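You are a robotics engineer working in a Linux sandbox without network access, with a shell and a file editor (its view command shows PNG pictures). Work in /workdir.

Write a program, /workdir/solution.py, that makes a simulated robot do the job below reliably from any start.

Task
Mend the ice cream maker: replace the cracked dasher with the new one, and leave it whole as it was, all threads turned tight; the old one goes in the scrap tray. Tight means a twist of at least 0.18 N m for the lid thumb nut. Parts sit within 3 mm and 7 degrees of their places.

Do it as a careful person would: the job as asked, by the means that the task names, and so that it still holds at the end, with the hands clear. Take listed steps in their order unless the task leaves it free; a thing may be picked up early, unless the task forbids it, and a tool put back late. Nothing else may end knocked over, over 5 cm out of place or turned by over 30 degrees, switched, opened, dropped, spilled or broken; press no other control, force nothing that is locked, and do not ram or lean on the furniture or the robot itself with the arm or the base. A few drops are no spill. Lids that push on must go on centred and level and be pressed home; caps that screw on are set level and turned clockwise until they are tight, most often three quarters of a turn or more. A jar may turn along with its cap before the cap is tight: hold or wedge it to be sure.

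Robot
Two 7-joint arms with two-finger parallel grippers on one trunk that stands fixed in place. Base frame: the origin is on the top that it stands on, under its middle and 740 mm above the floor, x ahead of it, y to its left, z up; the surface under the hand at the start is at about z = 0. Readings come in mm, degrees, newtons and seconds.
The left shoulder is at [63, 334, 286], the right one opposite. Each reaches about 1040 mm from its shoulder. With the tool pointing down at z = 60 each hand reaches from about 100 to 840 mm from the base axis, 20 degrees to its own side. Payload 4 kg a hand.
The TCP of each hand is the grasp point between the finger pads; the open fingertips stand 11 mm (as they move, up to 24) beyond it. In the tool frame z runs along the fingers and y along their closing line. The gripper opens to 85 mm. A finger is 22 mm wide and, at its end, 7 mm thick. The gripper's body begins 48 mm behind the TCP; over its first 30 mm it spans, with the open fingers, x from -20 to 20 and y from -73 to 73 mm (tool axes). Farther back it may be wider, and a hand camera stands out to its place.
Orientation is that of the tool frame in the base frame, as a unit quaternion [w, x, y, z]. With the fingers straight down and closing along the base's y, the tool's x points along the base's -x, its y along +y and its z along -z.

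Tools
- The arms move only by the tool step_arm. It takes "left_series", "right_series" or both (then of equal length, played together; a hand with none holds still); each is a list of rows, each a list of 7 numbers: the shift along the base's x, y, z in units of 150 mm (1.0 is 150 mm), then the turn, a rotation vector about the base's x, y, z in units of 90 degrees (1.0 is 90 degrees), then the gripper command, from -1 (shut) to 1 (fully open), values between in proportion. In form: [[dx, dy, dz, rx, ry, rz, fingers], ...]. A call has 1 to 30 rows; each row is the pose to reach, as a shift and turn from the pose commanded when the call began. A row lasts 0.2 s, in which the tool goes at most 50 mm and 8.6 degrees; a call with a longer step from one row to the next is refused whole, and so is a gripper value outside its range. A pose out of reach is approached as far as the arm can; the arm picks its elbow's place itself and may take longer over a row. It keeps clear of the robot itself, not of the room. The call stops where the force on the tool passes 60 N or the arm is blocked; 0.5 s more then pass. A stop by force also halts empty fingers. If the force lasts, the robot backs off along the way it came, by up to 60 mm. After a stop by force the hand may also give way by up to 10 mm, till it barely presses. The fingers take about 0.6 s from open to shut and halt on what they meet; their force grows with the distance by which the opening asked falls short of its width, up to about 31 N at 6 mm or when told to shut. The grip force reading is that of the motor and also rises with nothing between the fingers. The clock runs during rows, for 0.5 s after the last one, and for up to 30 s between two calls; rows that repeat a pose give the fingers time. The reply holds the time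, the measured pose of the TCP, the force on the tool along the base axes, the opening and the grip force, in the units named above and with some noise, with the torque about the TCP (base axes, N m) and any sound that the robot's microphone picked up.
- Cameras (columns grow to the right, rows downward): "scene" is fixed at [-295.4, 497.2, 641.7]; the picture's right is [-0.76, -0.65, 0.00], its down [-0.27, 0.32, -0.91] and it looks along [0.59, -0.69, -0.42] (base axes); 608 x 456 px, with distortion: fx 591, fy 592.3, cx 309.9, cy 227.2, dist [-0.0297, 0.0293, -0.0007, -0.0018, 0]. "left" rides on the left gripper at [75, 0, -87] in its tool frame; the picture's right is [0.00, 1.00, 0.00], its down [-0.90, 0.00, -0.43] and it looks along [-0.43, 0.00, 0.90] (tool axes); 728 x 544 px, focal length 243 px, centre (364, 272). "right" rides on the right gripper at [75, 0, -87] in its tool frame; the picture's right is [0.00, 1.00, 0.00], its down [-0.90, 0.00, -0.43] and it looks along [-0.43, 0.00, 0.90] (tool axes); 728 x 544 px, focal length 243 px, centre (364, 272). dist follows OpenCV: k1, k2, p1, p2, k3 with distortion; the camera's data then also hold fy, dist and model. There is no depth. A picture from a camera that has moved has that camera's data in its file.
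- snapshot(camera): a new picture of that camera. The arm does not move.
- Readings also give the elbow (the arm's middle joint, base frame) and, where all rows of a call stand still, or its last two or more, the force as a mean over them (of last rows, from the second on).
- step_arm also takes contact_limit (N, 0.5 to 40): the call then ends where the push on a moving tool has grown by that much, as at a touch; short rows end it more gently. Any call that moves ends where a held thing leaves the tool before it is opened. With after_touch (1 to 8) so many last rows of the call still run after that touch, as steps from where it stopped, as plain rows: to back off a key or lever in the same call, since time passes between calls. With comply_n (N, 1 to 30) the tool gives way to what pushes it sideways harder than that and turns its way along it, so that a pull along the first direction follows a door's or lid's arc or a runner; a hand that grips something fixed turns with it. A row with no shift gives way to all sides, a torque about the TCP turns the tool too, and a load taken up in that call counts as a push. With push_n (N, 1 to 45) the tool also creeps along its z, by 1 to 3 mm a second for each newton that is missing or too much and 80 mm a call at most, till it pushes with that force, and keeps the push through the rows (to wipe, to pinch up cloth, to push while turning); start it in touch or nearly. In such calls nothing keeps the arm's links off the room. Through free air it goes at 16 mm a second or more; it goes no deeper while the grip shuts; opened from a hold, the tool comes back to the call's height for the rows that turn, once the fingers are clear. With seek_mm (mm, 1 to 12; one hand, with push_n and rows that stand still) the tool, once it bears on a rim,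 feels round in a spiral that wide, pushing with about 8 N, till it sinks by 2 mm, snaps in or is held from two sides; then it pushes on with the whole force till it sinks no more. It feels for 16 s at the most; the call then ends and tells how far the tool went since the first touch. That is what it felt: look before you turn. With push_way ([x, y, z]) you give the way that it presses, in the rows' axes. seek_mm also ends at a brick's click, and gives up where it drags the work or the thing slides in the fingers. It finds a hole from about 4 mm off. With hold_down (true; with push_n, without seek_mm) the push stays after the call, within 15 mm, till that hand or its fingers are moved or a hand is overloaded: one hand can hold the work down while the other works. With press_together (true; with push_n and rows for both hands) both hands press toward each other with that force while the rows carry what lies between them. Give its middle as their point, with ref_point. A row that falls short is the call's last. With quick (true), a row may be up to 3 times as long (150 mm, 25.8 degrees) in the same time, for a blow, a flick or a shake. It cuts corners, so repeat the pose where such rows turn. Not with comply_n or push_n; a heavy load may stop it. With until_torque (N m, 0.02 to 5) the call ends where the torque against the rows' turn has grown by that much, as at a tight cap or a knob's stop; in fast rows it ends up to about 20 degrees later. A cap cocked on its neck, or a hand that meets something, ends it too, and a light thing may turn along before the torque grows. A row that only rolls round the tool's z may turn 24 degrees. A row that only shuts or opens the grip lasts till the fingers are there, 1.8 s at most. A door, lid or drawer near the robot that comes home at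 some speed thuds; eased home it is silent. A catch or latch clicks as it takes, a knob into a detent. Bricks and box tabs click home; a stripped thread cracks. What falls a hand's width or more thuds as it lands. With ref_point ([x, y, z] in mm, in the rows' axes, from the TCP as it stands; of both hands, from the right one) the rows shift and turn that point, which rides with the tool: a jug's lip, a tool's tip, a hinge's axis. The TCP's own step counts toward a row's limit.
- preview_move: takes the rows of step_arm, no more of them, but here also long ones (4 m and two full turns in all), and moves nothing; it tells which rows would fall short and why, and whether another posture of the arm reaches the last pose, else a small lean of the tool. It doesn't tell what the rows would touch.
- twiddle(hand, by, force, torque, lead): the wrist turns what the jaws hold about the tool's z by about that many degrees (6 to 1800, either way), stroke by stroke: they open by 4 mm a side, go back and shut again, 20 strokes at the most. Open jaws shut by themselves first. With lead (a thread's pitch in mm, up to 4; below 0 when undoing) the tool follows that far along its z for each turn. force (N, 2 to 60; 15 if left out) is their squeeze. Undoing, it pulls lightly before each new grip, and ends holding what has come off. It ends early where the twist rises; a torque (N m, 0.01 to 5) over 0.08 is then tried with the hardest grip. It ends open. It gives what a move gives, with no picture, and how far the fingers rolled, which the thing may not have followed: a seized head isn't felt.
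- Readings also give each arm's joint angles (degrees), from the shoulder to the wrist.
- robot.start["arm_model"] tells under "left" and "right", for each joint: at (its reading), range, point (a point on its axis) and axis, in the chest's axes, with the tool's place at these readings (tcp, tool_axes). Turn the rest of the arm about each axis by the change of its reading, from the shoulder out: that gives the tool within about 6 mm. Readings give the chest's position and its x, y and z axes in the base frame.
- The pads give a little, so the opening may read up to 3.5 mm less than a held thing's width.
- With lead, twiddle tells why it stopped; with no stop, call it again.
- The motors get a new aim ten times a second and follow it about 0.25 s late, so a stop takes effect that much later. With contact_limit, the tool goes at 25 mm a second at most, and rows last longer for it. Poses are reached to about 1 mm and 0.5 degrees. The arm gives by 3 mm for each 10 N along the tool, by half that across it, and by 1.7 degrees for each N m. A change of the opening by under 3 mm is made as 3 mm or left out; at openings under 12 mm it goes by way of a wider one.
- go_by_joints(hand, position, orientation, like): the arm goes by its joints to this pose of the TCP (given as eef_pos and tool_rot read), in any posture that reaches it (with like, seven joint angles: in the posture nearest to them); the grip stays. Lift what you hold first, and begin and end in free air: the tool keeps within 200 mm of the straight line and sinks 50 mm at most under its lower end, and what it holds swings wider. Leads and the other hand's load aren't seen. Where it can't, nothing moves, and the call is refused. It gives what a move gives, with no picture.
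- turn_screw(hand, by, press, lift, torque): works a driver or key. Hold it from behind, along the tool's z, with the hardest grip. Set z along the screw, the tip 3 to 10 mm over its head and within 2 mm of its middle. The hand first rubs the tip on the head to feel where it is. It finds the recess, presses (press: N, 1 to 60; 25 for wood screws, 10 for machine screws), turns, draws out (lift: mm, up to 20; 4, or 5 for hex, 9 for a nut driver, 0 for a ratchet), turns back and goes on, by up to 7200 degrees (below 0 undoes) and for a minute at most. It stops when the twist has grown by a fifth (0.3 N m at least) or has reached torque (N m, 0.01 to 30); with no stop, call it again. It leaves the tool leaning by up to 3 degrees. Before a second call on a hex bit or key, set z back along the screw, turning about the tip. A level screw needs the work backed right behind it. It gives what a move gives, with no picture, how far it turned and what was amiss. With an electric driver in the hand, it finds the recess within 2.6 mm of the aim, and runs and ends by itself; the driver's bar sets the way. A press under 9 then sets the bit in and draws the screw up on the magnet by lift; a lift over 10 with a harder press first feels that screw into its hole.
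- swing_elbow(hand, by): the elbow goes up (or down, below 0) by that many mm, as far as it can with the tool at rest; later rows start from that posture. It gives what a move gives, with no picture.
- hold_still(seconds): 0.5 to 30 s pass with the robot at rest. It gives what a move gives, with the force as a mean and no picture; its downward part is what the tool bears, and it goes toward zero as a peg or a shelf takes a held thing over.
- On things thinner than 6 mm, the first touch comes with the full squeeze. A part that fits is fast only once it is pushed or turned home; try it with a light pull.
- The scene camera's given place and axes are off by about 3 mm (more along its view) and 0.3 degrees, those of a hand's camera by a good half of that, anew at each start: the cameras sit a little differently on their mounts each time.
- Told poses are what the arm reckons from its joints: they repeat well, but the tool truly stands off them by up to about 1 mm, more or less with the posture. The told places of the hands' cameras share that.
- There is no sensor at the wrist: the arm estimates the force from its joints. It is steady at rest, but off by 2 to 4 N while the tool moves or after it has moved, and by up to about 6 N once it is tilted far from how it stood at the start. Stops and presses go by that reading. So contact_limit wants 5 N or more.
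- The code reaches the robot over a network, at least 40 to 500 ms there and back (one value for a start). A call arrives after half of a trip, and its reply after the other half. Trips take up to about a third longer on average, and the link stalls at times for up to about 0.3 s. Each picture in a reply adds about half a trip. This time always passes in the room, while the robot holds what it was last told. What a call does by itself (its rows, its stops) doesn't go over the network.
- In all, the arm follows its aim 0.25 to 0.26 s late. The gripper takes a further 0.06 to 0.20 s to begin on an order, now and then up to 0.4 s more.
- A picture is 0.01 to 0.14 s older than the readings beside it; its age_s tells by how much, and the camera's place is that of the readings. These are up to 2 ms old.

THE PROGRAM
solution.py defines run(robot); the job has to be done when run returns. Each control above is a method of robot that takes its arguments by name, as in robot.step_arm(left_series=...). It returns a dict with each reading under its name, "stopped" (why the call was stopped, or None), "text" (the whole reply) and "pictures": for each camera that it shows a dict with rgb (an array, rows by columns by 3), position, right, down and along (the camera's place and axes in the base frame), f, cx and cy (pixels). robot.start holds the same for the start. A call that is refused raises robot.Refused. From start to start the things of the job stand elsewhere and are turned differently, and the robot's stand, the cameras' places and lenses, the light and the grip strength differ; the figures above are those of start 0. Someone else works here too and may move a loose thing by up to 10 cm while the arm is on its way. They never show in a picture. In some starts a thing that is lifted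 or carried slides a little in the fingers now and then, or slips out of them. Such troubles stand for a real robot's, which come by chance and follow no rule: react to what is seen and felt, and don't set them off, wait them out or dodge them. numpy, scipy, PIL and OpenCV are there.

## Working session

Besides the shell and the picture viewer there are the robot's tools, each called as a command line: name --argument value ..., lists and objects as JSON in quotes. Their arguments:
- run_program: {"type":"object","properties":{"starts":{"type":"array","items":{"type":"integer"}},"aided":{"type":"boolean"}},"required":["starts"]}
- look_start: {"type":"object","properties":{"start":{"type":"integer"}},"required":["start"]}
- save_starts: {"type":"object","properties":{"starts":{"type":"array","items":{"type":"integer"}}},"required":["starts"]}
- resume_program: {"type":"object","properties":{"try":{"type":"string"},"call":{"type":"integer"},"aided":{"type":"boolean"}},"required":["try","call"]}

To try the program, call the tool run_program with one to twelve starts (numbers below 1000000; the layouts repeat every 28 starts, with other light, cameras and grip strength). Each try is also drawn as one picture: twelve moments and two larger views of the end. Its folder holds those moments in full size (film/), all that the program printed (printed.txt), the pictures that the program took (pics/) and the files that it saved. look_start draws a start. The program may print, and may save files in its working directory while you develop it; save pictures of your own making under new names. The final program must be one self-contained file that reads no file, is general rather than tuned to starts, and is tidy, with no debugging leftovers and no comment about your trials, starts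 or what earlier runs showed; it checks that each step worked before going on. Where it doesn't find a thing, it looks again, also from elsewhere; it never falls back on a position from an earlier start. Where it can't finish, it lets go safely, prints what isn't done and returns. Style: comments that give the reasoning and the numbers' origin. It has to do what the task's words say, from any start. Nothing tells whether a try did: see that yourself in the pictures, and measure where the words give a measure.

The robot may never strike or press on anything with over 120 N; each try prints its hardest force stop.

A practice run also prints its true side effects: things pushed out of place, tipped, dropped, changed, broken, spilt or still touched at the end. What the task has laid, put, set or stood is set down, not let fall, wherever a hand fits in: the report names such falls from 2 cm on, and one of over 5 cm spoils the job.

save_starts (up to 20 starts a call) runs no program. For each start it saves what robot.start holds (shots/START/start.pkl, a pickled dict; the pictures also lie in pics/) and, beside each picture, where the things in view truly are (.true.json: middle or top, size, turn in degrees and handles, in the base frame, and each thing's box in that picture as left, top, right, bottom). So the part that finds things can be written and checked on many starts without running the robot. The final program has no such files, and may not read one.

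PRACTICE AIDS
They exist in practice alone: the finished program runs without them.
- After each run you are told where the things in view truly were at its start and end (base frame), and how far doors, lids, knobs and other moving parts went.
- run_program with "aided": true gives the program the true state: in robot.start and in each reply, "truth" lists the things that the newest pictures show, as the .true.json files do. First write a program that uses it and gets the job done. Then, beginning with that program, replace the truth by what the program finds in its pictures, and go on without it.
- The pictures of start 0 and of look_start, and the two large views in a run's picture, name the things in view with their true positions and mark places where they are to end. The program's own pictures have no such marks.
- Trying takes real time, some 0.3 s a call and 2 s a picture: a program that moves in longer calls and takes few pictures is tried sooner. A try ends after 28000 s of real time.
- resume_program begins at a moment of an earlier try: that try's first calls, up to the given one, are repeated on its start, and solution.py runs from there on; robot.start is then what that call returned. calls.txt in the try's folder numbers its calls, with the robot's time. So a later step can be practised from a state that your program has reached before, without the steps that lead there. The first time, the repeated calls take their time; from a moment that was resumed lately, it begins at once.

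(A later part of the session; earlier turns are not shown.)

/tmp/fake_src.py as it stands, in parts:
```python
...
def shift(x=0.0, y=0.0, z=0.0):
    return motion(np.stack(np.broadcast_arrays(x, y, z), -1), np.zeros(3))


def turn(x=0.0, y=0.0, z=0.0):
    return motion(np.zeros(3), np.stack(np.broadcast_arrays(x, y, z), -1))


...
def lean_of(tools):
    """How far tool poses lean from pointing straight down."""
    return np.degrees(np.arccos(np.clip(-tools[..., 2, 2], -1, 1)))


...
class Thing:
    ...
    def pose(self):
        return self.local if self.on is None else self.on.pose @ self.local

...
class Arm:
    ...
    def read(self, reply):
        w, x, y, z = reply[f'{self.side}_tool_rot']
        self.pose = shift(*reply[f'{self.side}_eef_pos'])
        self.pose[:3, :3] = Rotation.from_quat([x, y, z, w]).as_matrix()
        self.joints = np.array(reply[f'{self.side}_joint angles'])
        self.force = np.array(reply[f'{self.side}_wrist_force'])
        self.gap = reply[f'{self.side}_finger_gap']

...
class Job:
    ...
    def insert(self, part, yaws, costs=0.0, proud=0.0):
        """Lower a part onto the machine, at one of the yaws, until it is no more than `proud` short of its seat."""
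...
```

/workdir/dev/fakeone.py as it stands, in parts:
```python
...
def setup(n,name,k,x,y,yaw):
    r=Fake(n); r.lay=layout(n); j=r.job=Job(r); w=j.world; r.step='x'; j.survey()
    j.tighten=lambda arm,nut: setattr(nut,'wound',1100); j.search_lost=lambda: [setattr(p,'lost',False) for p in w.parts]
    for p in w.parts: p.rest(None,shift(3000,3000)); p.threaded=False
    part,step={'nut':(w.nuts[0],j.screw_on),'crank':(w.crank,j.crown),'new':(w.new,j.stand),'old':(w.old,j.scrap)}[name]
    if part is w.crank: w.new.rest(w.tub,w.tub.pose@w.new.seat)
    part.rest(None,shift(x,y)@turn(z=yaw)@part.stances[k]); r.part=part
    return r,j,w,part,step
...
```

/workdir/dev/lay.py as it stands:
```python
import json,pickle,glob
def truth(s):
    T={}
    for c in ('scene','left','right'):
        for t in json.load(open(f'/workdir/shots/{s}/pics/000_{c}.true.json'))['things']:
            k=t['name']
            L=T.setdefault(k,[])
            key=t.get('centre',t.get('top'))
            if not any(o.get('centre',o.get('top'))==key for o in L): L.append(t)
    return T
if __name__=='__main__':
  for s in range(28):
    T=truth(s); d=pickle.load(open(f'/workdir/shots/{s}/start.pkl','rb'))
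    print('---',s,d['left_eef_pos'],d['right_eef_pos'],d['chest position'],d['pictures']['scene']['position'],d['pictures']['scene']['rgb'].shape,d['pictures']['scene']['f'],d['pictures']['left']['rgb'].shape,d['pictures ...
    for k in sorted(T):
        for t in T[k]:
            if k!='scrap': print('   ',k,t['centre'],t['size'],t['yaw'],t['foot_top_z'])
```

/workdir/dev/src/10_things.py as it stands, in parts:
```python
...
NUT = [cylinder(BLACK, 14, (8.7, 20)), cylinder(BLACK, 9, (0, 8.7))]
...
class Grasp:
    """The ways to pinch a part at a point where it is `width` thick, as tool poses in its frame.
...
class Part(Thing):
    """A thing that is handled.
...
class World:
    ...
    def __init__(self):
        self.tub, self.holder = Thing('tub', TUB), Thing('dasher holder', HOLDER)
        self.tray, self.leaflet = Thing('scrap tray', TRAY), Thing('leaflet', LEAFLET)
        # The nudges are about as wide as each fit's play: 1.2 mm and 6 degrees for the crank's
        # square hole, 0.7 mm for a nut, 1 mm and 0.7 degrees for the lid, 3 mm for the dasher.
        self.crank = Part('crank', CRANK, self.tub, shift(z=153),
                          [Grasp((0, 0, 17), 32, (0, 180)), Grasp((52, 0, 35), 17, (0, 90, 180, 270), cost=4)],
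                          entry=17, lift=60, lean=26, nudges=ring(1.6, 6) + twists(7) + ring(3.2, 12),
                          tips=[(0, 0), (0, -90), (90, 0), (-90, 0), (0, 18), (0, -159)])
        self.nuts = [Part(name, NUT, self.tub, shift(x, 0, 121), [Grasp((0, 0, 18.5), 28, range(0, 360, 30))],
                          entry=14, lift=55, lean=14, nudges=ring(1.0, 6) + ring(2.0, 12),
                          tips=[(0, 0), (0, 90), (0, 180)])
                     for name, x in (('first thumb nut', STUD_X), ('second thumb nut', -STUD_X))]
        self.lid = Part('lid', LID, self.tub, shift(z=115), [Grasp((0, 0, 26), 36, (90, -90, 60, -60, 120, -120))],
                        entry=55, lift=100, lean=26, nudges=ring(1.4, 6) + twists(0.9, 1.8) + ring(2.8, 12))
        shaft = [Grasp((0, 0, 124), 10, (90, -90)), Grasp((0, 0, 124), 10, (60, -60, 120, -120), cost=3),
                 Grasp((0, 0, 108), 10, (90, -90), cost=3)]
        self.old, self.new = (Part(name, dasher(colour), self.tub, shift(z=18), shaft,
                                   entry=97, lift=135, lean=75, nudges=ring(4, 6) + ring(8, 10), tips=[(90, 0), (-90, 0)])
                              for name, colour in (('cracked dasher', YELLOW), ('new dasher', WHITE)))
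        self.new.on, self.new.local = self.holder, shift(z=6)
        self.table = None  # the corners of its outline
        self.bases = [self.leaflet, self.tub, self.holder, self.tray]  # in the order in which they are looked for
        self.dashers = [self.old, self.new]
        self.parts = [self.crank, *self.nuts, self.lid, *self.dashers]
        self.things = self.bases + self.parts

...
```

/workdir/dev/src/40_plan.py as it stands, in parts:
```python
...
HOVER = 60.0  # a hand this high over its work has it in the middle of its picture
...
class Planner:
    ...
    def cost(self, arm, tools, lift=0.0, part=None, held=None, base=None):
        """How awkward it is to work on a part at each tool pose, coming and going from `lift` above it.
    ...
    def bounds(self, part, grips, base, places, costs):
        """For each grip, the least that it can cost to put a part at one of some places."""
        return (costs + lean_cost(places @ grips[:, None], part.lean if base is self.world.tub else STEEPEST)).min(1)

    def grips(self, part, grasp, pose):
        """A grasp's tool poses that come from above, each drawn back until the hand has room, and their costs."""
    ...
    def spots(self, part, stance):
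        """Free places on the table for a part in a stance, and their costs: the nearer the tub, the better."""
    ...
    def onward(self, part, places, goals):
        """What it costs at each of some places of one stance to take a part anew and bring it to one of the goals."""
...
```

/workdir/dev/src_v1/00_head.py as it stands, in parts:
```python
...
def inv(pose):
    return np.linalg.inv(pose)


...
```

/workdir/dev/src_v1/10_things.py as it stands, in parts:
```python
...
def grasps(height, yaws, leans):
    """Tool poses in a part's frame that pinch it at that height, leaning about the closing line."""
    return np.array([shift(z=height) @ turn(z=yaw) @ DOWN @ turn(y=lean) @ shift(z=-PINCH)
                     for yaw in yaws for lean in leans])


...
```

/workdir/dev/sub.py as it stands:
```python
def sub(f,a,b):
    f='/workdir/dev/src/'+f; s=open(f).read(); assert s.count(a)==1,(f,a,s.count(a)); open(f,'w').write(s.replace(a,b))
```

```bash
cd /workdir/dev; cat src/30_vision.py; cat log.py build.sh fakeall.sh brief.sh; cat fakeone.py
```

```text
# --------------------------------------------------------------------------------------- vision

# A hand camera's nominal pose in the tool frame. The true one is off by a millimetre or two.
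CAMERA = np.array([[0, -0.9027, -0.4303, 75], [1, 0, 0, 0], [0, -0.4303, 0.9027, -87], [0, 0, 0, 1]])
# The share of an outline that must lie on edges: to confirm a large thing, to confirm a part, to find either.
# A thing that is there gives 0.55 to 0.9, stray edges give 0.4 at most.
ENOUGH, FOUND = (0.45, 0.6), 0.5
RANDOM = np.random.default_rng(0)
FLAT = np.array([1, 1, 0, 0, 0, 1])  # of three shifts and three turns, those that the table leaves free


def ramp(values, low, high):
    return np.clip((values - low) / (high - low), 0, 1)


def stands_out(colours, backdrop):
    """Whether colours show against a backdrop. White is pale too, and the leaflet pictures every part."""
    return (np.maximum(colours, PALE) != np.maximum(backdrop, PALE)) & (backdrop != PRINTED)


def fingertip(gap):
    """How far the fingertips stand beyond the TCP: they swing on arcs."""
    return 24 - 13 * (max(gap - 10, 0) / 75) ** 2


class View:
    """A picture from a hand: where it was taken, and how much each pixel looks like each colour."""

    def __init__(self, picture, arm, offset):
        self.rgb, self.focal = picture['rgb'].astype(np.float32), picture['f']
        self.centre = np.array([picture['cx'], picture['cy']]) - 0.5
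        self.camera = arm.pose @ shift(*offset) @ CAMERA
        self.free = np.zeros(self.rgb.shape[:2], np.uint8)  # 0 on the border and on the gripper
        self.free[3:430, 3:-3] = 1
        tip, half = fingertip(arm.gap), arm.gap / 2
        finger = [*product((-11.5, 11.5), (half - 0.7, half + 10), (tip + 1.5, tip - 39)), (8, half + 17, tip - 5)]
        links = [*product((-15, 15), (half, half + 27), [tip - 36]), *product((-21, 21), (4, 90), [-75])]
        for points, side in product((finger, links), (1, -1)):
            pixels = self.project(apply(arm.pose, np.array(points) * [1, side, 1]))
            cv2.fillConvexPoly(self.free, cv2.convexHull(pixels.round().astype(np.int32)), 0)
        # Hues are differences of log levels; brightness counts from that of the table's wood.
        r, g, b = np.moveaxis(np.log(cv2.GaussianBlur(self.rgb, (0, 0), 0.8) + 10), 2, 0)
        redness, yellowness = r - g, g - b
        warm = (redness + yellowness > 0.3) & (redness > 0.03) & (yellowness > 0.15) & (self.free > 0)
        wood = warm if warm.any() else self.free > 0
        light = np.minimum(g, b) - np.median(g[wood])
        warmth = (r - b) / max(np.median((r - b)[wood]), 0.4)
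        self.features = redness, yellowness, light, warmth
        self.wood = warm & (redness > 0.1) & (warmth > 0.7 * np.percentile(warmth[wood], 90))
        self.glare = (self.rgb[self.free > 0, 0] > 252).mean()
        cool, dark = ramp(warmth, 0.5, 0.28), ramp(r - np.median(r[wood]), -0.65, -0.9)
        pale = cool * ramp(light, -0.7, -0.4)
        self.colours = np.array([cool * ramp(light, -0.2, 0.1) * ramp(redness, -0.16, -0.08), pale, pale,
                                 cool * ramp(light, 0.35, 0.15) * ramp(redness, -0.22, -0.14),
                                 np.maximum(cool * ramp(light, 0.05, -0.2), dark) * ramp(redness, -0.2, -0.12),
                                 np.maximum(cool, dark) * ramp(redness, -0.2, -0.12),
                                 ramp(redness - yellowness, 0.2, 0.4),
                                 ramp(yellowness - 2 * np.abs(redness), 0.13, 0.25),
                                 ramp(yellowness - 2 * redness, -0.07, 0.03) * (1 - cool)])

    def project(self, points):
        local = (points - self.camera[:3, 3]) @ self.camera[:3, :3]
        return local[..., :2] / np.maximum(local[..., 2:], 1) * self.focal + self.centre

    def rays(self, pixels):
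        return np.insert((pixels - self.centre) / self.focal, 2, 1, axis=-1) @ self.camera[:3, :3].T

    def index(self, points):
        """Rows and columns at which points are seen; those out of the picture fall on its border."""
        pixels = np.clip(self.project(points) + 0.5, 0, np.array(self.free.shape[::-1]) - 1).astype(int)
        return pixels[..., 1], pixels[..., 0]

    def cast(self, points, scene):
        """What lies first on the lines of sight through points: how far behind them, and its colour."""
        eye, reaches, colours = self.camera[:3, 3], [], []
        for thing, pose in scene:
            for piece in thing.pieces:
                local = inv(pose @ piece.pose)
                reaches.append(piece.hit(apply(local, eye[None])[0], (points - eye) @ local[:3, :3].T))
                colours.append(piece.colour)
        behind = (np.min(reaches, 0) - 1) * norm(points - eye, axis=1)
        return behind, np.where(np.isinf(behind), PLAIN, np.array(colours)[np.argmin(reaches, 0)])

    def steps(self, points, outward, colours, reach):
        """Search across an outline for the picture's edges, out to about `reach` pixels.

        Gives the direction across, the offset of the likeliest edge and how clear that edge is.
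        """
        pixels = self.project(points)
        along = self.project(points + np.cross(points - self.camera[:3, 3], outward) / 1000) - pixels
        across = along[:, ::-1] * [1, -1] / norm(along, axis=1)[:, None]
        offsets = np.arange(-reach - 4, reach + 4.1, 0.5)
        lines = (pixels[:, None] + offsets[:, None] * across[:, None]).astype(np.float32)
        levels = cv2.remap(self.rgb, lines, None, cv2.INTER_LINEAR, borderMode=cv2.BORDER_REPLICATE)
        slope = norm(gaussian_filter1d(levels, 1.5, axis=1, order=1), axis=2)
        own = np.zeros_like(slope)
        for colour in np.unique(colours):
            own[colours == colour] = cv2.remap(self.colours[colour], lines[colours == colour], None, cv2.INTER_LINEAR)
        before, here, after = slope[:, 3:-5], slope[:, 4:-4], slope[:, 5:-3]
        clear = (here > before) * (here >= after) * here / (here + 3) * own[:, :-8] * (1 - 0.7 * own[:, 8:])
        best = np.arange(len(points)), (clear * np.exp(-(offsets[4:-4] / reach) ** 2)).argmax(1)
        peak = (before - after)[best] / np.minimum((before - 2 * here + after)[best], -1e-6) / 4
        return across, offsets[4:-4][best[1]] + np.clip(peak, -0.5, 0.5), clear[best]


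class Shape:
    """The edges of a thing and of the parts that it carries, in its own frame."""

    def __init__(self, members, scene):
        self.members, self.scene, rows = members, scene, []
        self.cans = [pose[:2, 3] for thing, pose in scene if thing.pieces is TUB]
        for thing, place in members:
            for piece in thing.pieces:
                pose, edges = place @ piece.pose, piece.edges()
                colours = np.where((piece.colour == BLACK) & (edges[:, 8] > 0), GLOSSY, piece.colour)
                rows.append(np.c_[apply(pose, edges[:, :3]), edges[:, 3:6] @ pose[:3, :3].T,
                                  edges[:, 6:9] @ pose[:3, :3].T, edges[:, 9:], colours])
        rows = np.vstack(rows)
        beside = rows[:, :3] + rows[:, 3:6] + rows[:, 6:9]
        buried = np.any([thing.distance(beside, place) < 0 for thing, place in members], axis=0) & (rows[:, 9] == 0)
        self.rows = RANDOM.permutation(rows[~buried & (rows[:, 11] != PLAIN)])

    def outline(self, view, poses, count=None):
        """Edge points and outward directions at each pose, and which of them are on the silhouette."""
        points, first, second, radius = np.split(self.rows[:count, :10], [3, 6, 9], axis=1)
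        eyes = np.einsum('...ji,...j->...i', poses[..., :3, :3], view.camera[:3, 3] - poses[..., :3, 3])
        a, b = (((points * normal).sum(1) - eyes @ normal.T)[..., None] for normal in (first, second))
        outward = (first * b - second * a) * np.where(radius > 0, 1, np.sign(b - a)) / (np.hypot(a, b) + 1e-9)
        points, shown = apply(poses, points + radius * outward), ((radius > 0) | (a * b < 0))[..., 0]
        for can in self.cans:  # deep in the can, everything is as dark as the steel
            shown &= (points[..., 2] > 100) | (norm(points[..., :2] - can, axis=-1) > 52)
        return points, outward @ np.swapaxes(poses[..., :3, :3], -1, -2), shown

    def match(self, views, poses, blur, count):
        """For each pose, how much more of the own colour lies `blur` mm inside the outline than outside."""
        depth, colours = np.minimum(self.rows[:count, 10:11], blur), self.rows[:count, 11].astype(int)
        scores = np.zeros(len(poses))
        for view, first in product(views, range(0, len(poses), 1000)):
            points, outward, shown = self.outline(view, poses[first:first + 1000], count)
            inner, outer = view.index(points - depth * outward), view.index(points + blur * outward)
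            step = view.colours[(colours, *inner)] * (1 - view.colours[(colours, *outer)])
            scores[first:first + 1000] += (step * shown * view.free[inner] * view.free[outer]).sum(1) / (shown.sum(1) + 3)
        return scores

    def overlap(self, poses):
        """How deep the thing would stick in others at each pose."""
        points = apply(poses, np.vstack([self.rows[:40, :3], [piece.pose[:3, 3] for piece in self.members[0][0].pieces]]))
        return -np.min([thing.distance(points, pose).min(1) for thing, pose in self.scene], axis=0)

    def visible(self, view, pose):
        """The points of the outline that can show in a picture, and the number of those that cannot."""
        points, outward, shown = self.outline(view, pose)
        count = shown.sum()
        shown &= view.free[view.index(points)] > 0
        points, outward, colours = points[shown], outward[shown], self.rows[shown, 11].astype(int)
        pixel = norm(points - view.camera[:3, 3], axis=1, keepdims=True) / view.focal
        members = [(thing, pose @ place) for thing, place in self.members]
        outside, backdrop = view.cast(points + 2 * pixel * outward, self.scene + members)
        inside, _ = view.cast(points - 3 * pixel * outward, self.scene)
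        shown = (np.minimum(outside, inside) > -5) & stands_out(colours, backdrop)
        return points[shown], outward[shown], colours[shown], count - shown.sum()

    def fit(self, views, pose, frame, play, mistrust=0.0):
        """Lay the outline on the pictures' edges by moving it in a frame, about as far as `play` allows.

        Gives the pose, and the share of the outline that lies on an edge; hidden points weigh `mistrust`.
        """
        moved, relative = np.zeros(6), inv(frame) @ pose
        for reach in (5, 4, 3, 2, 2, 2):
            nearby = (moved + np.eye(6) / 100) * play
            nudges = frame @ motion(nearby[:, :3], nearby[:, 3:]) @ relative @ inv(pose)
            matrix, pull, met, seen = np.eye(6), -moved, 0, 0
            for view in views:
                points, outward, colours, hidden = self.visible(view, pose)
                seen += len(points) + mistrust * hidden
                if len(points):
                    across, offsets, clear = view.steps(points, outward, colours, reach)
                    rates = 100 * ((view.project(apply(nudges, points)) - view.project(points)) * across).sum(2)
                    weighted = rates * clear / (1 + (2.5 * offsets / reach) ** 2)
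                    matrix, pull = matrix + weighted @ rates.T, pull + weighted @ offsets
                    met += ((clear > 0.25) / (1 + (offsets / 2) ** 2)).sum()
            moved = moved + np.linalg.solve(matrix, pull)
            pose = frame @ motion(*np.split(moved * play, 2)) @ relative
        self.counts = met, seen
        return pose, met / (seen + 5)


def mount_offset(view):
    """How far the camera sits off its nominal place, by four straight edges of each open finger."""
    edges = np.array([[(8, 42.5, 11), (-8, 42.5, 11)], [(-10.5, 42.5, 8), (-10.5, 42.5, -23)],
                      [(9.6, 8.6, -48), (9.6, 13.5, -48)], [(20, 27.7, -51.2), (20, 21.3, -58.8)]])
    points = np.vstack([np.linspace(*edge * [1, side, 1], 8) for edge in edges for side in (1, -1)])
    slope = np.hypot(*np.gradient(cv2.GaussianBlur(view.rgb[..., 0], (0, 0), 1)))
    offset = np.zeros(3)
    for spacing, count in ((0.6, 10), (0.1, 7)):
        tries = offset + spacing * np.array(list(product(range(-count, count + 1), repeat=3)))
        pixels = view.project(apply(view.camera @ inv(CAMERA), points - tries[:, None])).astype(np.float32)
        offset = tries[cv2.remap(slope / (slope + 20), pixels, None, cv2.INTER_CUBIC).sum(1).argmax()]
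    return offset



def table_outline(views):
    """The corners of the wooden top, as far as it has been seen."""
    grid = np.dstack([*np.mgrid[0:1100:10, -900:900:10], np.zeros((110, 180))])
    seen = np.zeros(grid.shape[:2], np.uint8)
    for view in views:
        flat = cv2.remap(view.wood.astype(np.uint8), view.project(grid).astype(np.float32), None, cv2.INTER_NEAREST)
        seen |= cv2.morphologyEx(flat, cv2.MORPH_OPEN, np.ones((6, 6)))
    feet = TRUNK.points[TRUNK.points[:, 2] < 10]
    points = np.vstack([grid[seen > 0], feet])[:, :2]
    return points[ConvexHull(points).vertices]


class Eyes:
    """Takes the pictures and keeps the things' poses in step with them."""

    def __init__(self, robot, world):
        self.robot, self.world, self.offsets = robot, world, {'left': [], 'right': []}

    def look(self, arm, reply=None):
        picture, offsets = (reply or self.robot.snapshot(camera=arm.side))['pictures'][arm.side], self.offsets[arm.side]
        if arm.gap > OPEN - 0.7 or not offsets:
            offsets.append(mount_offset(View(picture, arm, np.zeros(3))))
        view = View(picture, arm, np.median(offsets, axis=0))
        arm.glare = max(arm.glare, view.glare)
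        return view

    def shape(self, thing):
        """The shape of a thing with the parts that show on it, among the things that may hide it."""
        world = self.world
        known = [other for other in world.things if not other.lost and other is not thing]
        carried = [part for part in known if part.on is thing and (thing is world.holder or part not in world.dashers)]
        scene = [(other, other.pose) for other in known + [TRUNK] if other not in carried and not other.root.lost]
        return Shape([(thing, np.eye(4))] + [(part, part.local) for part in carried], scene)

    def follow(self, thing, view):
        """Correct a thing's pose by one picture; False if it is not about where it was."""
        if isinstance(thing.on, Arm):  # it can slide and tip between the pads
            frame, play = thing.on.pose @ shift(z=PINCH), np.array([1.5, 0.1, 1.5, 0.3, 3, 1.5])
        elif thing.on in (self.world.tub, self.world.holder):  # a dasher tips and turns on its foot
            frame, play = thing.pose, np.array([0.4, 0.4, 0.3, 3, 3, 5])
        else:
            frame, play = shift(*thing.pose[:3, 3]), np.array([4, 4, 0.2, 0, 0, 3])
        # Mostly nothing has moved: a wider search counts only where it fits clearly better.
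        shape = self.shape(thing)
        pose, share = shape.fit([view], thing.pose, frame, play / 4)
        for spread in (1, 3):
            steps = RANDOM.normal(0, spread, (3000, 6)) * play
            poses = frame @ motion(steps[:, :3], steps[:, 3:]) @ inv(frame) @ thing.pose
            wider = shape.fit([view], poses[shape.match([view], poses, 3, 200).argmax()], frame, play)
            if wider[1] > share + 0.06 and shape.overlap(wider[0][None])[0] < 6:
                pose, share = wider
        self.share = share, shape.counts
        if share < ENOUGH[isinstance(thing, Part)]:
            return False
        thing.rest(thing.on, pose)
        return True

    def guesses(self, thing, shape, views, askew):
        """Random poses that each lay a point of the thing's edges on the rim of a patch of its colour."""
        colour, sights, count = thing.pieces[0].colour, [], 30000
        for view in views:
            patches = (view.colours[colour] > 0.5).astype(np.uint8)
            rays = view.rays(np.argwhere((patches - cv2.erode(patches, None)) & view.free)[:, ::-1])
            eyes = np.tile(view.camera[:3, 3], (len(rays), 1))
            unexplained = stands_out(colour, view.cast(eyes + rays, shape.scene)[1])
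            sights.append(np.c_[eyes, rays][unexplained & (rays[:, 2] < -0.1)])
        if not sum(map(len, sights)):
            return np.zeros((0, 4, 4))
        eyes, rays = np.split(RANDOM.choice(np.vstack(sights), count), 2, axis=1)
        poses = turn(z=RANDOM.uniform(0, 360, count)) @ RANDOM.choice(thing.stances, count)
        if askew:  # caught on something, at most on top of the tub
            poses = shift(z=150 * RANDOM.random(count) ** 2) @ turn(*RANDOM.normal(0, 15, (2, count))) @ poses
        points = apply(poses, RANDOM.choice(shape.rows[shape.rows[:, 11] == colour, None, :3], count))[:, 0]
        poses = shift(*(eyes + rays * (points - eyes)[:, 2:] / rays[:, 2:] - points).T) @ poses
        return poses[insets(thing.centre(poses), self.world.table).min(1) > -50][:12000]

    @staticmethod
    def climb(thing, shape, views, poses, play):
        """Better the poses by random steps that grow smaller, going on with ever fewer of them.

        Now and then a step goes far along one of the thing's own axes, as a straight edge fits anywhere along itself.
        """
        scale = play * np.repeat([1, 115 / norm(thing.high - thing.low)], 3)  # a turn moves the rim as far as a shift
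        poses = poses[np.argsort(-shape.match(views, poses, 7, 60))[:800]]
        poses = poses[shape.overlap(poses) < 8]
        for keep, mm in ((160, 7), (80, 15), (60, 5), (40, 4), (24, 3), (16, 2), (12, 1.5), (10, 1)):
            if not len(poses):
                break
            poses = poses[:keep, None]
            steps = RANDOM.standard_cauchy((len(poses), 6 + 600 // keep, 6)) * scale * mm / 2
            steps[:, 0] = 0
            pivots = shift(*np.moveaxis(thing.centre(poses), -1, 0)) @ turn(z=yaw_of(poses))
            poses = pivots @ motion(steps[..., :3], steps[..., 3:]) @ inv(pivots) @ poses
            scores = shape.match(views, poses.reshape(-1, 4, 4), min(1.5 + mm / 1.5, 6), int(80 + 300 / mm)).reshape(len(poses), -1)
            poses = poses[np.arange(len(poses)), scores.argmax(1)][np.argsort(-scores.max(1))]
            marks = apply(poses, thing.corners[[0, -1]]).reshape(len(poses), 1, -1)
            poses = poses[~np.tril(norm(marks - marks[:, 0], axis=2) < 6, -1).any(1)]  # of alike ones, the best
        return poses

    def find(self, thing, views):
        """The pose at which the pictures show a thing, or None.

        It may be where it was or lie flat in one of its stances; a part may also have dropped onto
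        the machine or lie askew. The freer a guess is, the better it has to fit.
        """
        shape, is_part = self.shape(thing), isinstance(thing, Part)
        kinds = [(self.guesses(thing, shape, views, False), FLAT, 0.02)]
        if is_part:
            steps = RANDOM.normal(0, (3, 3, 8, 5, 5, 180), (3000, 6))
            seats = self.world.tub.pose @ thing.seat @ motion(steps[:, :3], steps[:, 3:] * (1, 1, 0)) @ turn(z=steps[:, 5])
            kinds += [(seats, np.ones(6) / 2, 0.04), (self.guesses(thing, shape, views, True), np.ones(6), 0.07)]
        guesses = [] if thing.local is None else [(thing.pose, 0.3 * FLAT, 0.0)]
        for poses, play, handicap in kinds:  # most things look much the same half a turn round, so that is tried too
            poses = self.climb(thing, shape, views, poses, play)
            guesses += [(pose, 5 * play, handicap) for pose in (*poses[:5], *poses[:2] @ turn(z=180))]
        best, most = None, FOUND
        self.found = []
        for guess, play, handicap in guesses:
            # Without mistrust, any stray edge would pass for a thing that is all but hidden.
            pose, share = shape.fit(views, guess, shift(*thing.centre(guess)), play, mistrust=0.1)
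            self.found.append((share - handicap, pose, shape.overlap(pose[None])[0], shape.counts))
            if share - handicap > most and shape.overlap(pose[None])[0] < 6:
                best, most = pose, share - handicap
        return best


# ================= development only: logging =================
import pickle, time, sys
np.set_printoptions(suppress=True, precision=1, linewidth=250)
_LOG = open('log.txt', 'w'); _LOOKS = []; _S = {'clock': 0, 'n': 0, 'step': ''}
def log(*a): print(*a, file=_LOG, flush=True)
_call = Arm.call
def _where():
    f = sys._getframe(2); n = []
    while f and len(n) < 3:
        if f.f_code.co_name not in ('step', 'call', 'wrapped'): n.append(f.f_code.co_name)
        f = f.f_back
    return '<'.join(n)
def call(self, control, **a):
    w = _where()
    def wrapped(**a):
        r = control(**a); self.read(r); _S['clock'] = r['clock']; _S['n'] += 1
        extra = [l[:110] for l in r['text'].split('\n') if not l.startswith(('left_', 'right_', 'chest', 'clock', 'left joints', 'right joints'))]
        extra = ['TOUCH' if 'changed by as much' in l else l for l in extra]
        e = Rotation.from_matrix((self.pose @ DOWN)[:3, :3]).as_euler('xyz', degrees=True)
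        log('%3d %5.1f' % (_S['n'], r['clock']), self.side[0], w, self.pose[:3, 3], e, 'f', self.force, 'tz', r[self.side + '_torque'][2], 'gap', self.gap, 'q', self.joints.round().astype(int), *extra)
        return r
    return _call(self, wrapped, **a)
Arm.call = call
def _state(world):
    return {t.name: (None if t.on is None else getattr(t.on, 'name', None) or t.on.side, t.local) for t in world.bases + world.parts}
class _Spy:
    def __init__(s, robot): s._r = robot
    def __getattr__(s, n): return getattr(s._r, n)
    def snapshot(s, camera):
        r = s._r.snapshot(camera=camera); _S['n'] += 1; job = _S['job']
        t = r.get('truth'); _S['truth'] = t = t['things'] if isinstance(t, dict) else t
        p = r['pictures'][camera]; name = 'look%03d.png' % len(_LOOKS)
        cv2.imwrite(name, np.ascontiguousarray(p['rgb'][..., ::-1]))
        _LOOKS.append(dict(file=name, camera=camera, picture={k: v for k, v in p.items() if k != 'rgb'}, truth=t, step=_S['step'], where=_where(), call=_S['n'],
                           state=_state(job.world), table=job.world.table, arms={a.side: (a.pose, a.gap, a.joints, a.opening) for a in job.arms}))
        pickle.dump(_LOOKS, open('looks.pkl', 'wb')); log('%3d LOOK' % _S['n'], name, camera, _where())
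        return r
_attempt = Job.attempt
def attempt(self, name, step, *a):
    _S['step'] = name; log('====', name, 'call', _S['n'])
    def step2(*a):
        try: step(*a)
        except Trouble as t: log('!!!! TROUBLE', t); raise
    return _attempt(self, name, step2, *a)
Job.attempt = attempt
_NAMES = {'tub': 'ice cream tub', 'crank': 'ice cream crank', 'lid': 'ice cream lid', 'first thumb nut': 'lid thumb nut', 'second thumb nut': 'lid thumb nut', 'leaflet': 'ice cream leaflet'}
def _err(thing, pose):
    c = [(np.array(t['centre']) - thing.centre(pose), t) for t in _S.get('truth') or [] if t['name'] == _NAMES.get(thing.name, thing.name)]
    if not c: return ''
    d, t = min(c, key=lambda x: norm(x[0])); return 'true-est %s yaw %d/%.1f tilt %d/%.1f' % (d, t['yaw'], yaw_of(pose), t['tilt'], tilt_between(pose, np.eye(4)))
_follow, _find, _fit = Eyes.follow, Eyes.find, Shape.fit
def fit(self, *a, **k):
    r = _fit(self, *a, **k); _S['shares'].append(r[1]); return r
def follow(self, thing, view):
    P = thing.pose; _S['shares'] = []; ok = _follow(self, thing, view)
    log('      follow', thing.name, ok, '%.2f' % max(_S['shares']), 'moved', *difference(P, thing.pose), _err(thing, thing.pose)); return ok
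def find(self, thing, views, *a):
    _S['shares'] = [0]; P = _find(self, thing, views, *a)
    log('      find', thing.name, '%.2f' % max(_S['shares']), *(() if P is None else (P[:3, 3], _err(thing, P)))); return P
Eyes.follow, Eyes.find, Shape.fit = follow, find, fit
def run(robot):
    pickle.dump(dict(robot.start), open('start.pkl', 'wb'))
    job = _S['job'] = Job(_Spy(robot)); t0 = time.process_time()
    job.run(); print('t', _S['clock']); log('cpu', time.process_time() - t0)
def probe(self, arm, nut, twist):
    self.robot.snapshot(camera=arm.side); T = _S.get('truth') or []
    n = [t['yaw'] for t in T if t['name'] == 'lid thumb nut' and norm(np.array(t['centre'][:2]) - arm.pose[:2, 3]) < 25]
    log('PROBE wound %.0f twist %.2f' % (nut.wound, twist), 'nut', n, 'tub', [t['yaw'] for t in T if t['name'] == 'ice cream tub'], 'bearing 0')
Job.probe = probe
cd /workdir; cat dev/src/[0-9]*.py "$@" > solution.py; python3 -c "import ast;ast.parse(open('/workdir/solution.py').read())"; python3 -m pyflakes solution.py 2>/dev/null | head
export OMP_NUM_THREADS=1; cd /workdir; (python3 dev/fake.py $1 $(seq 0 13) > /tmp/a.txt 2>&1 &  sleep 1; python3 dev/fake.py $1 $(seq 14 27) > /tmp/b.txt 2>&1; wait); cat /tmp/a.txt /tmp/b.txt | grep -v '^Not done' | cut -c1-220
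# usage: brief.sh 024 : troubles, low shares, large errors
for d in /workdir/runs/$1_start*; do python3 - $d <<'P'
import sys,re
L=open(sys.argv[1]+'/log.txt').read().split('\n'); print('##',sys.argv[1].split('/')[-1], [l for l in L if l.startswith('cpu')])
step='';n=0;look=''
for l in L:
    if l.startswith('===='):
        if n>1: print('   ',step,'nudges',n-1)
        step=l[5:];n=0
    if 'LOOK' in l: look=l.split()[2][4:7]; n+='look<insert' in l; n+= n==0 and 'bring<insert' in l
    m=re.match(r'\s+follow (.*?) (True|False) ([\d.]+) moved \[(.*?)\] \[(.*?)\](?: true-est \[(.*?)\])?',l)
    if m:
        e=[float(x) for x in (m[6] or '0 0 0').split()]; mv=[float(x) for x in m[4].split()]
        if m[2]=='False' or float(m[3])<(.58 if m[1] in('tub','scrap tray') else .72) or max(map(abs,e))>3 or max(map(abs,mv))>5: print('   ',look,l.strip()[:150])
    if l.startswith('!!!!'): print('   ',step,l[12:])
    if l.startswith('      find'):
        m=re.search(r'true-est \[(.*?)\]',l)
        if 'things' not in step or not m or max(abs(float(x)) for x in m[1].split())>4: print('   ',look,l.strip()[:150])
if n>1: print('   ',step,'nudges',n-1)
print('    rolled',re.findall(r'rolled: (\d+)','\n'.join(L)),set(re.findall(r'sound[^\n]*|heard[^\n]*','\n'.join(L))))
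P
done
"""one lying part: fakeone.py layout part stance x y yaw"""
import traceback
src=open('/workdir/dev/fake.py').read(); exec(src[:src.index("if __name__")])
def setup(n,name,k,x,y,yaw):
    r=Fake(n); r.lay=layout(n); j=r.job=Job(r); w=j.world; r.step='x'; j.survey()
    j.tighten=lambda arm,nut: setattr(nut,'wound',1100); j.search_lost=lambda: [setattr(p,'lost',False) for p in w.parts]
    for p in w.parts: p.rest(None,shift(3000,3000)); p.threaded=False
    part,step={'nut':(w.nuts[0],j.screw_on),'crank':(w.crank,j.crown),'new':(w.new,j.stand),'old':(w.old,j.scrap)}[name]
    if part is w.crank: w.new.rest(w.tub,w.tub.pose@w.new.seat)
    part.rest(None,shift(x,y)@turn(z=yaw)@part.stances[k]); r.part=part
    return r,j,w,part,step
def one(*a):
    r,j,w,part,step=setup(*a); print('##',a,'tub',w.tub.pose[:2,3])
    pk=j.pick
    def pick(p,arm,grip,width):
        print('  pick',arm.side[0],'at',p.pose[:3,3].round(),'z-axis',p.pose[:3,2].round(1),'lean',lean_of(p.pose@grip).round(),'upright lean',lean_of(grip).round()); pk(p,arm,grip,width)
    j.pick=pick; ro=j.planner.route
    def route(arm,target):
        try: return ro(arm,target)
        except Trouble:
            P=j.planner; o=P.other(arm); ob=P.balls(o,o.joints[None])
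            for tag,q in(('from',arm.joints[None]),('to',arm.inverse(target[None]))):
                b=P.balls(arm,q,*arm.burden)
                print('      %s q%s p%s lean %.0f other %.0f '%(tag,q[0].round(),arm.forward(q)[0][0,:3,3].round(),lean_of(arm.forward(q)[0][0]),P.between(b,ob).min())+'room %.0f'%P.room(b)[0]+str({t.name:(round((t.distance(b[0])-b[1]).min()),int((t.distance(b[0])-b[1]).argmin())) for t in j.world.placed()+[TRUNK] if t is not arm.load and (t.distance(b[0])-b[1]).min()<25}))
            raise
    j.planner.route=route
    t0=time.time()
    try: step(part); print('  done',r.warn,round(time.time()-t0))
    except Trouble as t: print('  ',t)
if __name__=='__main__':
    for a in sys.argv[1:]: a=a.split(','); one(int(a[0]),a[1],*map(int,a[2:]))
```

```bash
cd /workdir/dev; export OMP_NUM_THREADS=1; cat fake.py; time python3 fakeone.py 6,nut,2,190,-370,-39 17,nut,2,328,-32,-17
```

```text
"""kinematic stand-in for the robot, to try the planner on all layouts"""
import sys,pickle,time,glob; sys.path.insert(0,'/workdir/dev')
from lay import truth
src=''.join(open(f).read() for f in sorted(glob.glob('/workdir/dev/src/[0-9]*.py')))
open('/tmp/fake_src.py','w').write(src); exec(compile(src,'/tmp/fake_src.py','exec'))
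from kin import Kin
np.set_printoptions(suppress=True,precision=1,linewidth=200)
class Fake:
    class Refused(Exception): pass
    def __init__(s,n):
        s.start=pickle.load(open(f'/workdir/shots/{n}/start.pkl','rb')); s.K={h:Kin(s.start,h) for h in('left','right')}
        s.q={h:s.K[h].q0.copy() for h in s.K}; s.gap={h:85. for h in s.K}; s.t=0; s.warn=[]
    def reply(s,text='',stopped=None):
        r={'text':text,'stopped':stopped,'clock':s.t}
        for h in s.K:
            p,R,J,P=s.K[h].fk(s.q[h]); q=Rotation.from_matrix(R).as_quat()
            r.update({h+'_eef_pos':p,h+'_tool_rot':[q[3],*q[:3]],h+'_joint angles':s.q[h].copy(),h+'_wrist_force':[0,0,0],h+'_torque':[0,0,0],h+'_finger_gap':s.gap[h]})
        return r
    def ik(s,h,p1,R1):
        for k in range(8):
            p,R,J,P=s.K[h].fk(s.q[h]); J[:3]/=1000; e=np.r_[(p1-p)/1000,Rotation.from_matrix(R1@R.T).as_rotvec()]
            if abs(e).max()<1e-4: break
            s.q[h]+=np.degrees(J.T@np.linalg.solve(J@J.T+1e-5*np.eye(6),e))*(.5 if k==0 else 1)
        r=s.K[h].rng; bad=(s.q[h]<r[:,0])|(s.q[h]>r[:,1])
        if bad.any() or abs(e).max()>2e-3:
            w=f'LIMIT {s.step} {h} j{np.flatnonzero(bad)+1}'
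            if w not in s.warn: s.warn.append(w)
    def step_arm(s,left_series=None,right_series=None,**o):
        h='left' if left_series else 'right'; rows=np.array(left_series or right_series); assert len(rows)<=30,len(rows)
        p0,R0=s.K[h].fk(s.q[h])[:2]; arm=s.job.arms[h=='right']; stop=None
        for r in rows:
            d=r[:3]*150
            if arm.load is not None and 'contact_limit' in o:
                P=arm.load.pose; w=s.job.world; seat=w.tub.pose@arm.load.seat
                floor=seat[2,3]+3*(arm.load in w.nuts) if np.linalg.norm((P-seat)[:2,3])<20 else P[2,3]-apply(P,arm.load.corners)[:,2].min()
                if P[2,3]+d[2]<floor: d[2]=floor-P[2,3]; stop='touch'
            s.ik(h,p0+d,Rotation.from_rotvec(r[3:6]*90,degrees=True).as_matrix()@R0); s.t+=.2
            if stop: break
        s.t+=.8; g=(rows[-1,6]+1)*42.5; s.gap[h]=g if g>1 else s.part.width
        return s.reply(stopped=stop)
    def go_by_joints(s,hand,position,orientation,like):
        s.t+=1+abs(s.q[hand]-like).max()/50; s.q[hand]=np.array(like); s.ik(hand,np.array(position),Rotation.from_quat([*orientation[1:],orientation[0]]).as_matrix()); return s.reply()
    def twiddle(s,hand,**k): s.t+=18; s.gap[hand]=40; return s.reply('rose to the torque')
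class Eyes(Eyes):
    def follow(s,*a,**k): return True
    def look(s,arm,reply=None):
        if reply: s.v=super().look(arm,reply)
        return s.v
    def find(s,thing,views,*a,**k): return s.robot.lay[s.world.bases.index(thing)]
def layout(n,rng=None):
    T=truth(n); L=[]
    for k in('ice cream leaflet','ice cream tub','new dasher','scrap'):
        t=T[k][0]; L.append(shift(*t.get('centre',t.get('top'))[:2])@turn(z=t['yaw']))
    if rng is not None:
        W=World()
        while True:
            M=[shift(*rng.uniform(-40,40,2))@l@turn(z=rng.uniform(-20,20)) for l in L]
            for b,m in zip(W.bases,M): b.local=m
            if min(a.distance(apply(b.pose,b.points)).min() for a in W.bases+[TRUNK] for b in W.bases if a is not b)>25: return M
    return L
def trial(n,rng=None):
    r=Fake(n); r.lay=layout(n,rng); j=r.job=Job(r); log=[]; t0=time.time()
    att=j.attempt
    def attempt(name,step,*a):
        r.step=name; r.part=a[0] if a else getattr(r,"part",None)
        try: step(*a); return True
        except Trouble as t: log.append(f'\n    FAIL {name}: {t} {[(l[:2,3].round(),round(yaw_of(l))) for l in r.lay]}'); return False
    j.attempt=attempt; car=j.planner.carry
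    def carry(part,*a):
        p=car(part,*a); log.append('%s%d'%(p[0].side[0].upper(),round(lean_of(part.pose@p[1]))) if p else '-'); return p
    j.planner.carry=carry
    ro=j.planner.route
    def route(arm,target):
        try: return ro(arm,target)
        except Trouble:
            P=j.planner; o=P.other(arm); ob=P.balls(o,o.joints[None]); load=(arm.load,arm.load.local) if arm.load else ()
            for tag,q in(('from',arm.joints[None]),('to',arm.inverse(target[None]))):
                b=P.balls(arm,q,*load)
                log.append('\n      %s q%s p%s other %.0f (at %s) '%(tag,q[0].round(),arm.forward(q)[0][0,:3,3].round(),P.between(b,ob).min(),o.pose[:3,3].round())+'room %.0f'%P.room(b)[0]+str({t.name:(round((t.distance(b[0])-b[1]).min()),int((t.distance(b[0])-b[1]).argmin())) for t in j.world.placed()+[TRUNK] if t is not arm.load and (t.distance(b[0])-b[1]).min()<25}))
            raise
    j.planner.route=route
    lw=j.leeway; sw={}
    def leeway(arm,nut):
        x=lw(arm,nut); sw[nut.name[0]+r.step[0]]=int(x[1]-x[0]); return x
    j.leeway=leeway
    j.holds=lambda arm: 'screw' in r.step
    j.tighten=lambda arm,nut: (j.wind(arm,nut,-1060),j.wind(arm,nut,-7),arm.jaws(40))
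    j.run(); print(n,'sim %d cpu %d'%(r.t,time.time()-t0),*log,list(sw.values()),r.warn,flush=True)
if __name__=='__main__':
    a=sys.argv[1:]; rng=None
    if a and a[0][0]=='r': rng=np.random.default_rng(int(a.pop(0)[1:]))
    for n in map(int,a) if a else range(28): trial(n,rng)
## (6, 'nut', 2, 190, -370, -39) tub [ 263. -194.]
  pick l at [ 190. -370.   20.] z-axis [ 0. -0. -1.] lean 0.0 upright lean 180.0
  pick l at [220. -30.  20.] z-axis [-0. -0. -1.] lean 0.0 upright lean 180.0
  pick l at [220. -30.  20.] z-axis [-0. -0. -1.] lean 0.0 upright lean 180.0
  pick l at [220. -30.  20.] z-axis [-0. -0. -1.] lean 0.0 upright lean 180.0
  pick l at [220. -30.  20.] z-axis [-0. -0. -1.] lean 0.0 upright lean 180.0
   neither hand can bring the first thumb nut to its place
## (17, 'nut', 2, 328, -32, -17) tub [ 312. -168.]
  pick r at [328. -32.  20.] z-axis [ 0. -0. -1.] lean 10.0 upright lean 170.0
  pick r at [190. -60.  20.] z-axis [ 0. -0. -1.] lean 0.0 upright lean 180.0
  pick r at [280.   0.  20.] z-axis [ 0. -0. -1.] lean 0.0 upright lean 180.0
  pick r at [280.   0.  20.] z-axis [ 0. -0. -1.] lean 0.0 upright lean 180.0
  pick r at [280.   0.  20.] z-axis [ 0. -0. -1.] lean 0.0 upright lean 180.0
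   neither hand can bring the first thumb nut to its place
real	0m52.217s
user	0m51.615s
sys	0m0.524s
```

```bash
cd /workdir/dev; export OMP_NUM_THREADS=1; cat > x2.py <<'E'
exec(open('/workdir/dev/fakeone.py').read().split("if __name__=='__main__'")[0])
r,j,w,part,step=setup(17,'nut',2,280,0,0); P=j.planner
goal0=w.tub, part.seat @ turn(z=np.arange(0,360,20)), np.zeros(18)
goals=(goal0,)
for k,stance in enumerate(part.stances):
    places,costs=P.spots(part,stance); on=P.onward(part,places,goals) if k else 0*costs
    print(k,len(places),np.isfinite(costs).sum(),'onward<30',(on<30).sum(),on.min())
    goal=None,places,costs+on
    g=part.grasps[0]; grips,own=P.grips(part,g,part.pose); b=P.bounds(part,grips,*goal)
    for i in np.argsort(own+b)[:14]:
        if np.isfinite(b[i]):
            T=part.pose@grips[i]
            print('   own %.1f bound %.1f lean %.0f camz %.2f'%(own[i],b[i],lean_of(T),T[2,0]),[(round(P.cost(a,T[None],HOVER,part)[0],1),round(P.goal(a,part,inv(grips[i]),g.width,*goal)[1],1)) for a in j.arms])
    goals=(*goals,goal)
E
python3 x2.py
```

```text
0 900 900 onward<30 900 0.0
1 900 900 onward<30 526 7.305475645995736
   own 4.2 bound 16.2 lean 20 camz -0.34 [(np.float64(2.4), np.float64(inf)), (np.float64(2.2), np.float64(inf))]
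   own 4.2 bound 16.2 lean 20 camz 0.34 [(np.float64(3.4), np.float64(inf)), (np.float64(3.2), np.float64(inf))]
   own 4.2 bound 19.9 lean 20 camz -0.34 [(np.float64(inf), np.float64(inf)), (np.float64(inf), np.float64(inf))]
   own 4.2 bound 19.9 lean 20 camz -0.34 [(np.float64(1.9), np.float64(inf)), (np.float64(1.3), np.float64(inf))]
   own 4.2 bound 19.9 lean 20 camz 0.34 [(np.float64(inf), np.float64(inf)), (np.float64(2.7), np.float64(inf))]
   own 4.2 bound 19.9 lean 20 camz 0.34 [(np.float64(2.7), np.float64(inf)), (np.float64(inf), np.float64(inf))]
2 900 900 onward<30 0 30.0
   own 2.6 bound 30.9 lean 0 camz -0.00 [(np.float64(1.0), np.float64(31.2)), (np.float64(0.9), np.float64(31.3))]
   own 2.6 bound 30.9 lean 0 camz -0.00 [(np.float64(1.3), np.float64(31.3)), (np.float64(0.7), np.float64(31.3))]
   own 2.6 bound 30.9 lean 0 camz -0.00 [(np.float64(inf), np.float64(31.2)), (np.float64(0.4), np.float64(31.2))]
   own 2.6 bound 30.9 lean 0 camz -0.00 [(np.float64(1.2), np.float64(31.2)), (np.float64(0.3), np.float64(31.3))]
   own 2.6 bound 30.9 lean 0 camz -0.00 [(np.float64(1.3), np.float64(31.3)), (np.float64(0.6), np.float64(31.3))]
   own 2.6 bound 30.9 lean 0 camz -0.00 [(np.float64(1.5), np.float64(31.2)), (np.float64(1.1), np.float64(31.2))]
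   own 2.6 bound 30.9 lean 0 camz -0.00 [(np.float64(inf), np.float64(31.3)), (np.float64(inf), np.float64(31.3))]
   own 2.6 bound 30.9 lean 0 camz 0.00 [(np.float64(0.5), np.float64(31.2)), (np.float64(0.4), np.float64(31.3))]
   own 2.6 bound 30.9 lean 0 camz -0.00 [(np.float64(1.9), np.float64(31.3)), (np.float64(inf), np.float64(31.3))]
   own 2.6 bound 30.9 lean 0 camz -0.00 [(np.float64(inf), np.float64(31.2)), (np.float64(inf), np.float64(31.3))]
   own 2.6 bound 30.9 lean 0 camz -0.00 [(np.float64(1.6), np.float64(31.2)), (np.float64(2.1), np.float64(31.2))]
   own 2.6 bound 30.9 lean 0 camz -0.00 [(np.float64(inf), np.float64(31.2)), (np.float64(inf), np.float64(31.2))]
   own 3.4 bound 31.3 lean 10 camz -0.17 [(np.float64(inf), np.float64(31.6)), (np.float64(inf), np.float64(31.5))]
   own 3.4 bound 31.3 lean 10 camz -0.17 [(np.float64(0.9), np.float64(31.6)), (np.float64(0.2), np.float64(31.5))]
```

```bash
cd /workdir/dev; export OMP_NUM_THREADS=1; cat > /tmp/e.py <<'E'
import sys; sys.path.insert(0,'/workdir/dev')
from sub import sub
sub('10_things.py', """        self.nuts = [Part(name, NUT, self.tub, shift(x, 0, 121), [Grasp((0, 0, 18.5), 28, range(0, 360, 30))],
""", """        head = [Grasp((0, 0, 18.5), 28, range(0, 360, 30)),
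                Grasp((0, 0, 6), 28, (0, 180), cost=4)]  # for a nut that lies upside down
        self.nuts = [Part(name, NUT, self.tub, shift(x, 0, 121), head,
""")
E
python3 /tmp/e.py && time python3 fakeone.py 6,nut,2,190,-370,-39 17,nut,2,328,-32,-17
```

```text
## (6, 'nut', 2, 190, -370, -39) tub [ 263. -194.]
  pick l at [ 190. -370.   20.] z-axis [ 0. -0. -1.] lean 0.0 upright lean 180.0
  pick r at [370. -30.  20.] z-axis [ 0.  0. -1.] lean 40.0 upright lean 140.0
  pick l at [490.  90.  14.] z-axis [0.7 0.7 0. ] lean 40.0 upright lean 50.0
  pick l at [370. -30.   0.] z-axis [0. 0. 1.] lean 0.0 upright lean 0.0
  done [] 14
## (17, 'nut', 2, 328, -32, -17) tub [ 312. -168.]
  pick r at [328. -32.  20.] z-axis [ 0. -0. -1.] lean 10.0 upright lean 170.0
  pick r at [340. 150.  20.] z-axis [-0. -0. -1.] lean 50.0 upright lean 130.0
  pick r at [280.  90.  14.] z-axis [1. 0. 0.] lean 50.0 upright lean 40.0
  pick r at [ 160. -120.    0.] z-axis [0. 0. 1.] lean 10.0 upright lean 10.0
  done [] 13
real	0m27.913s
user	0m27.480s
sys	0m0.444s
```

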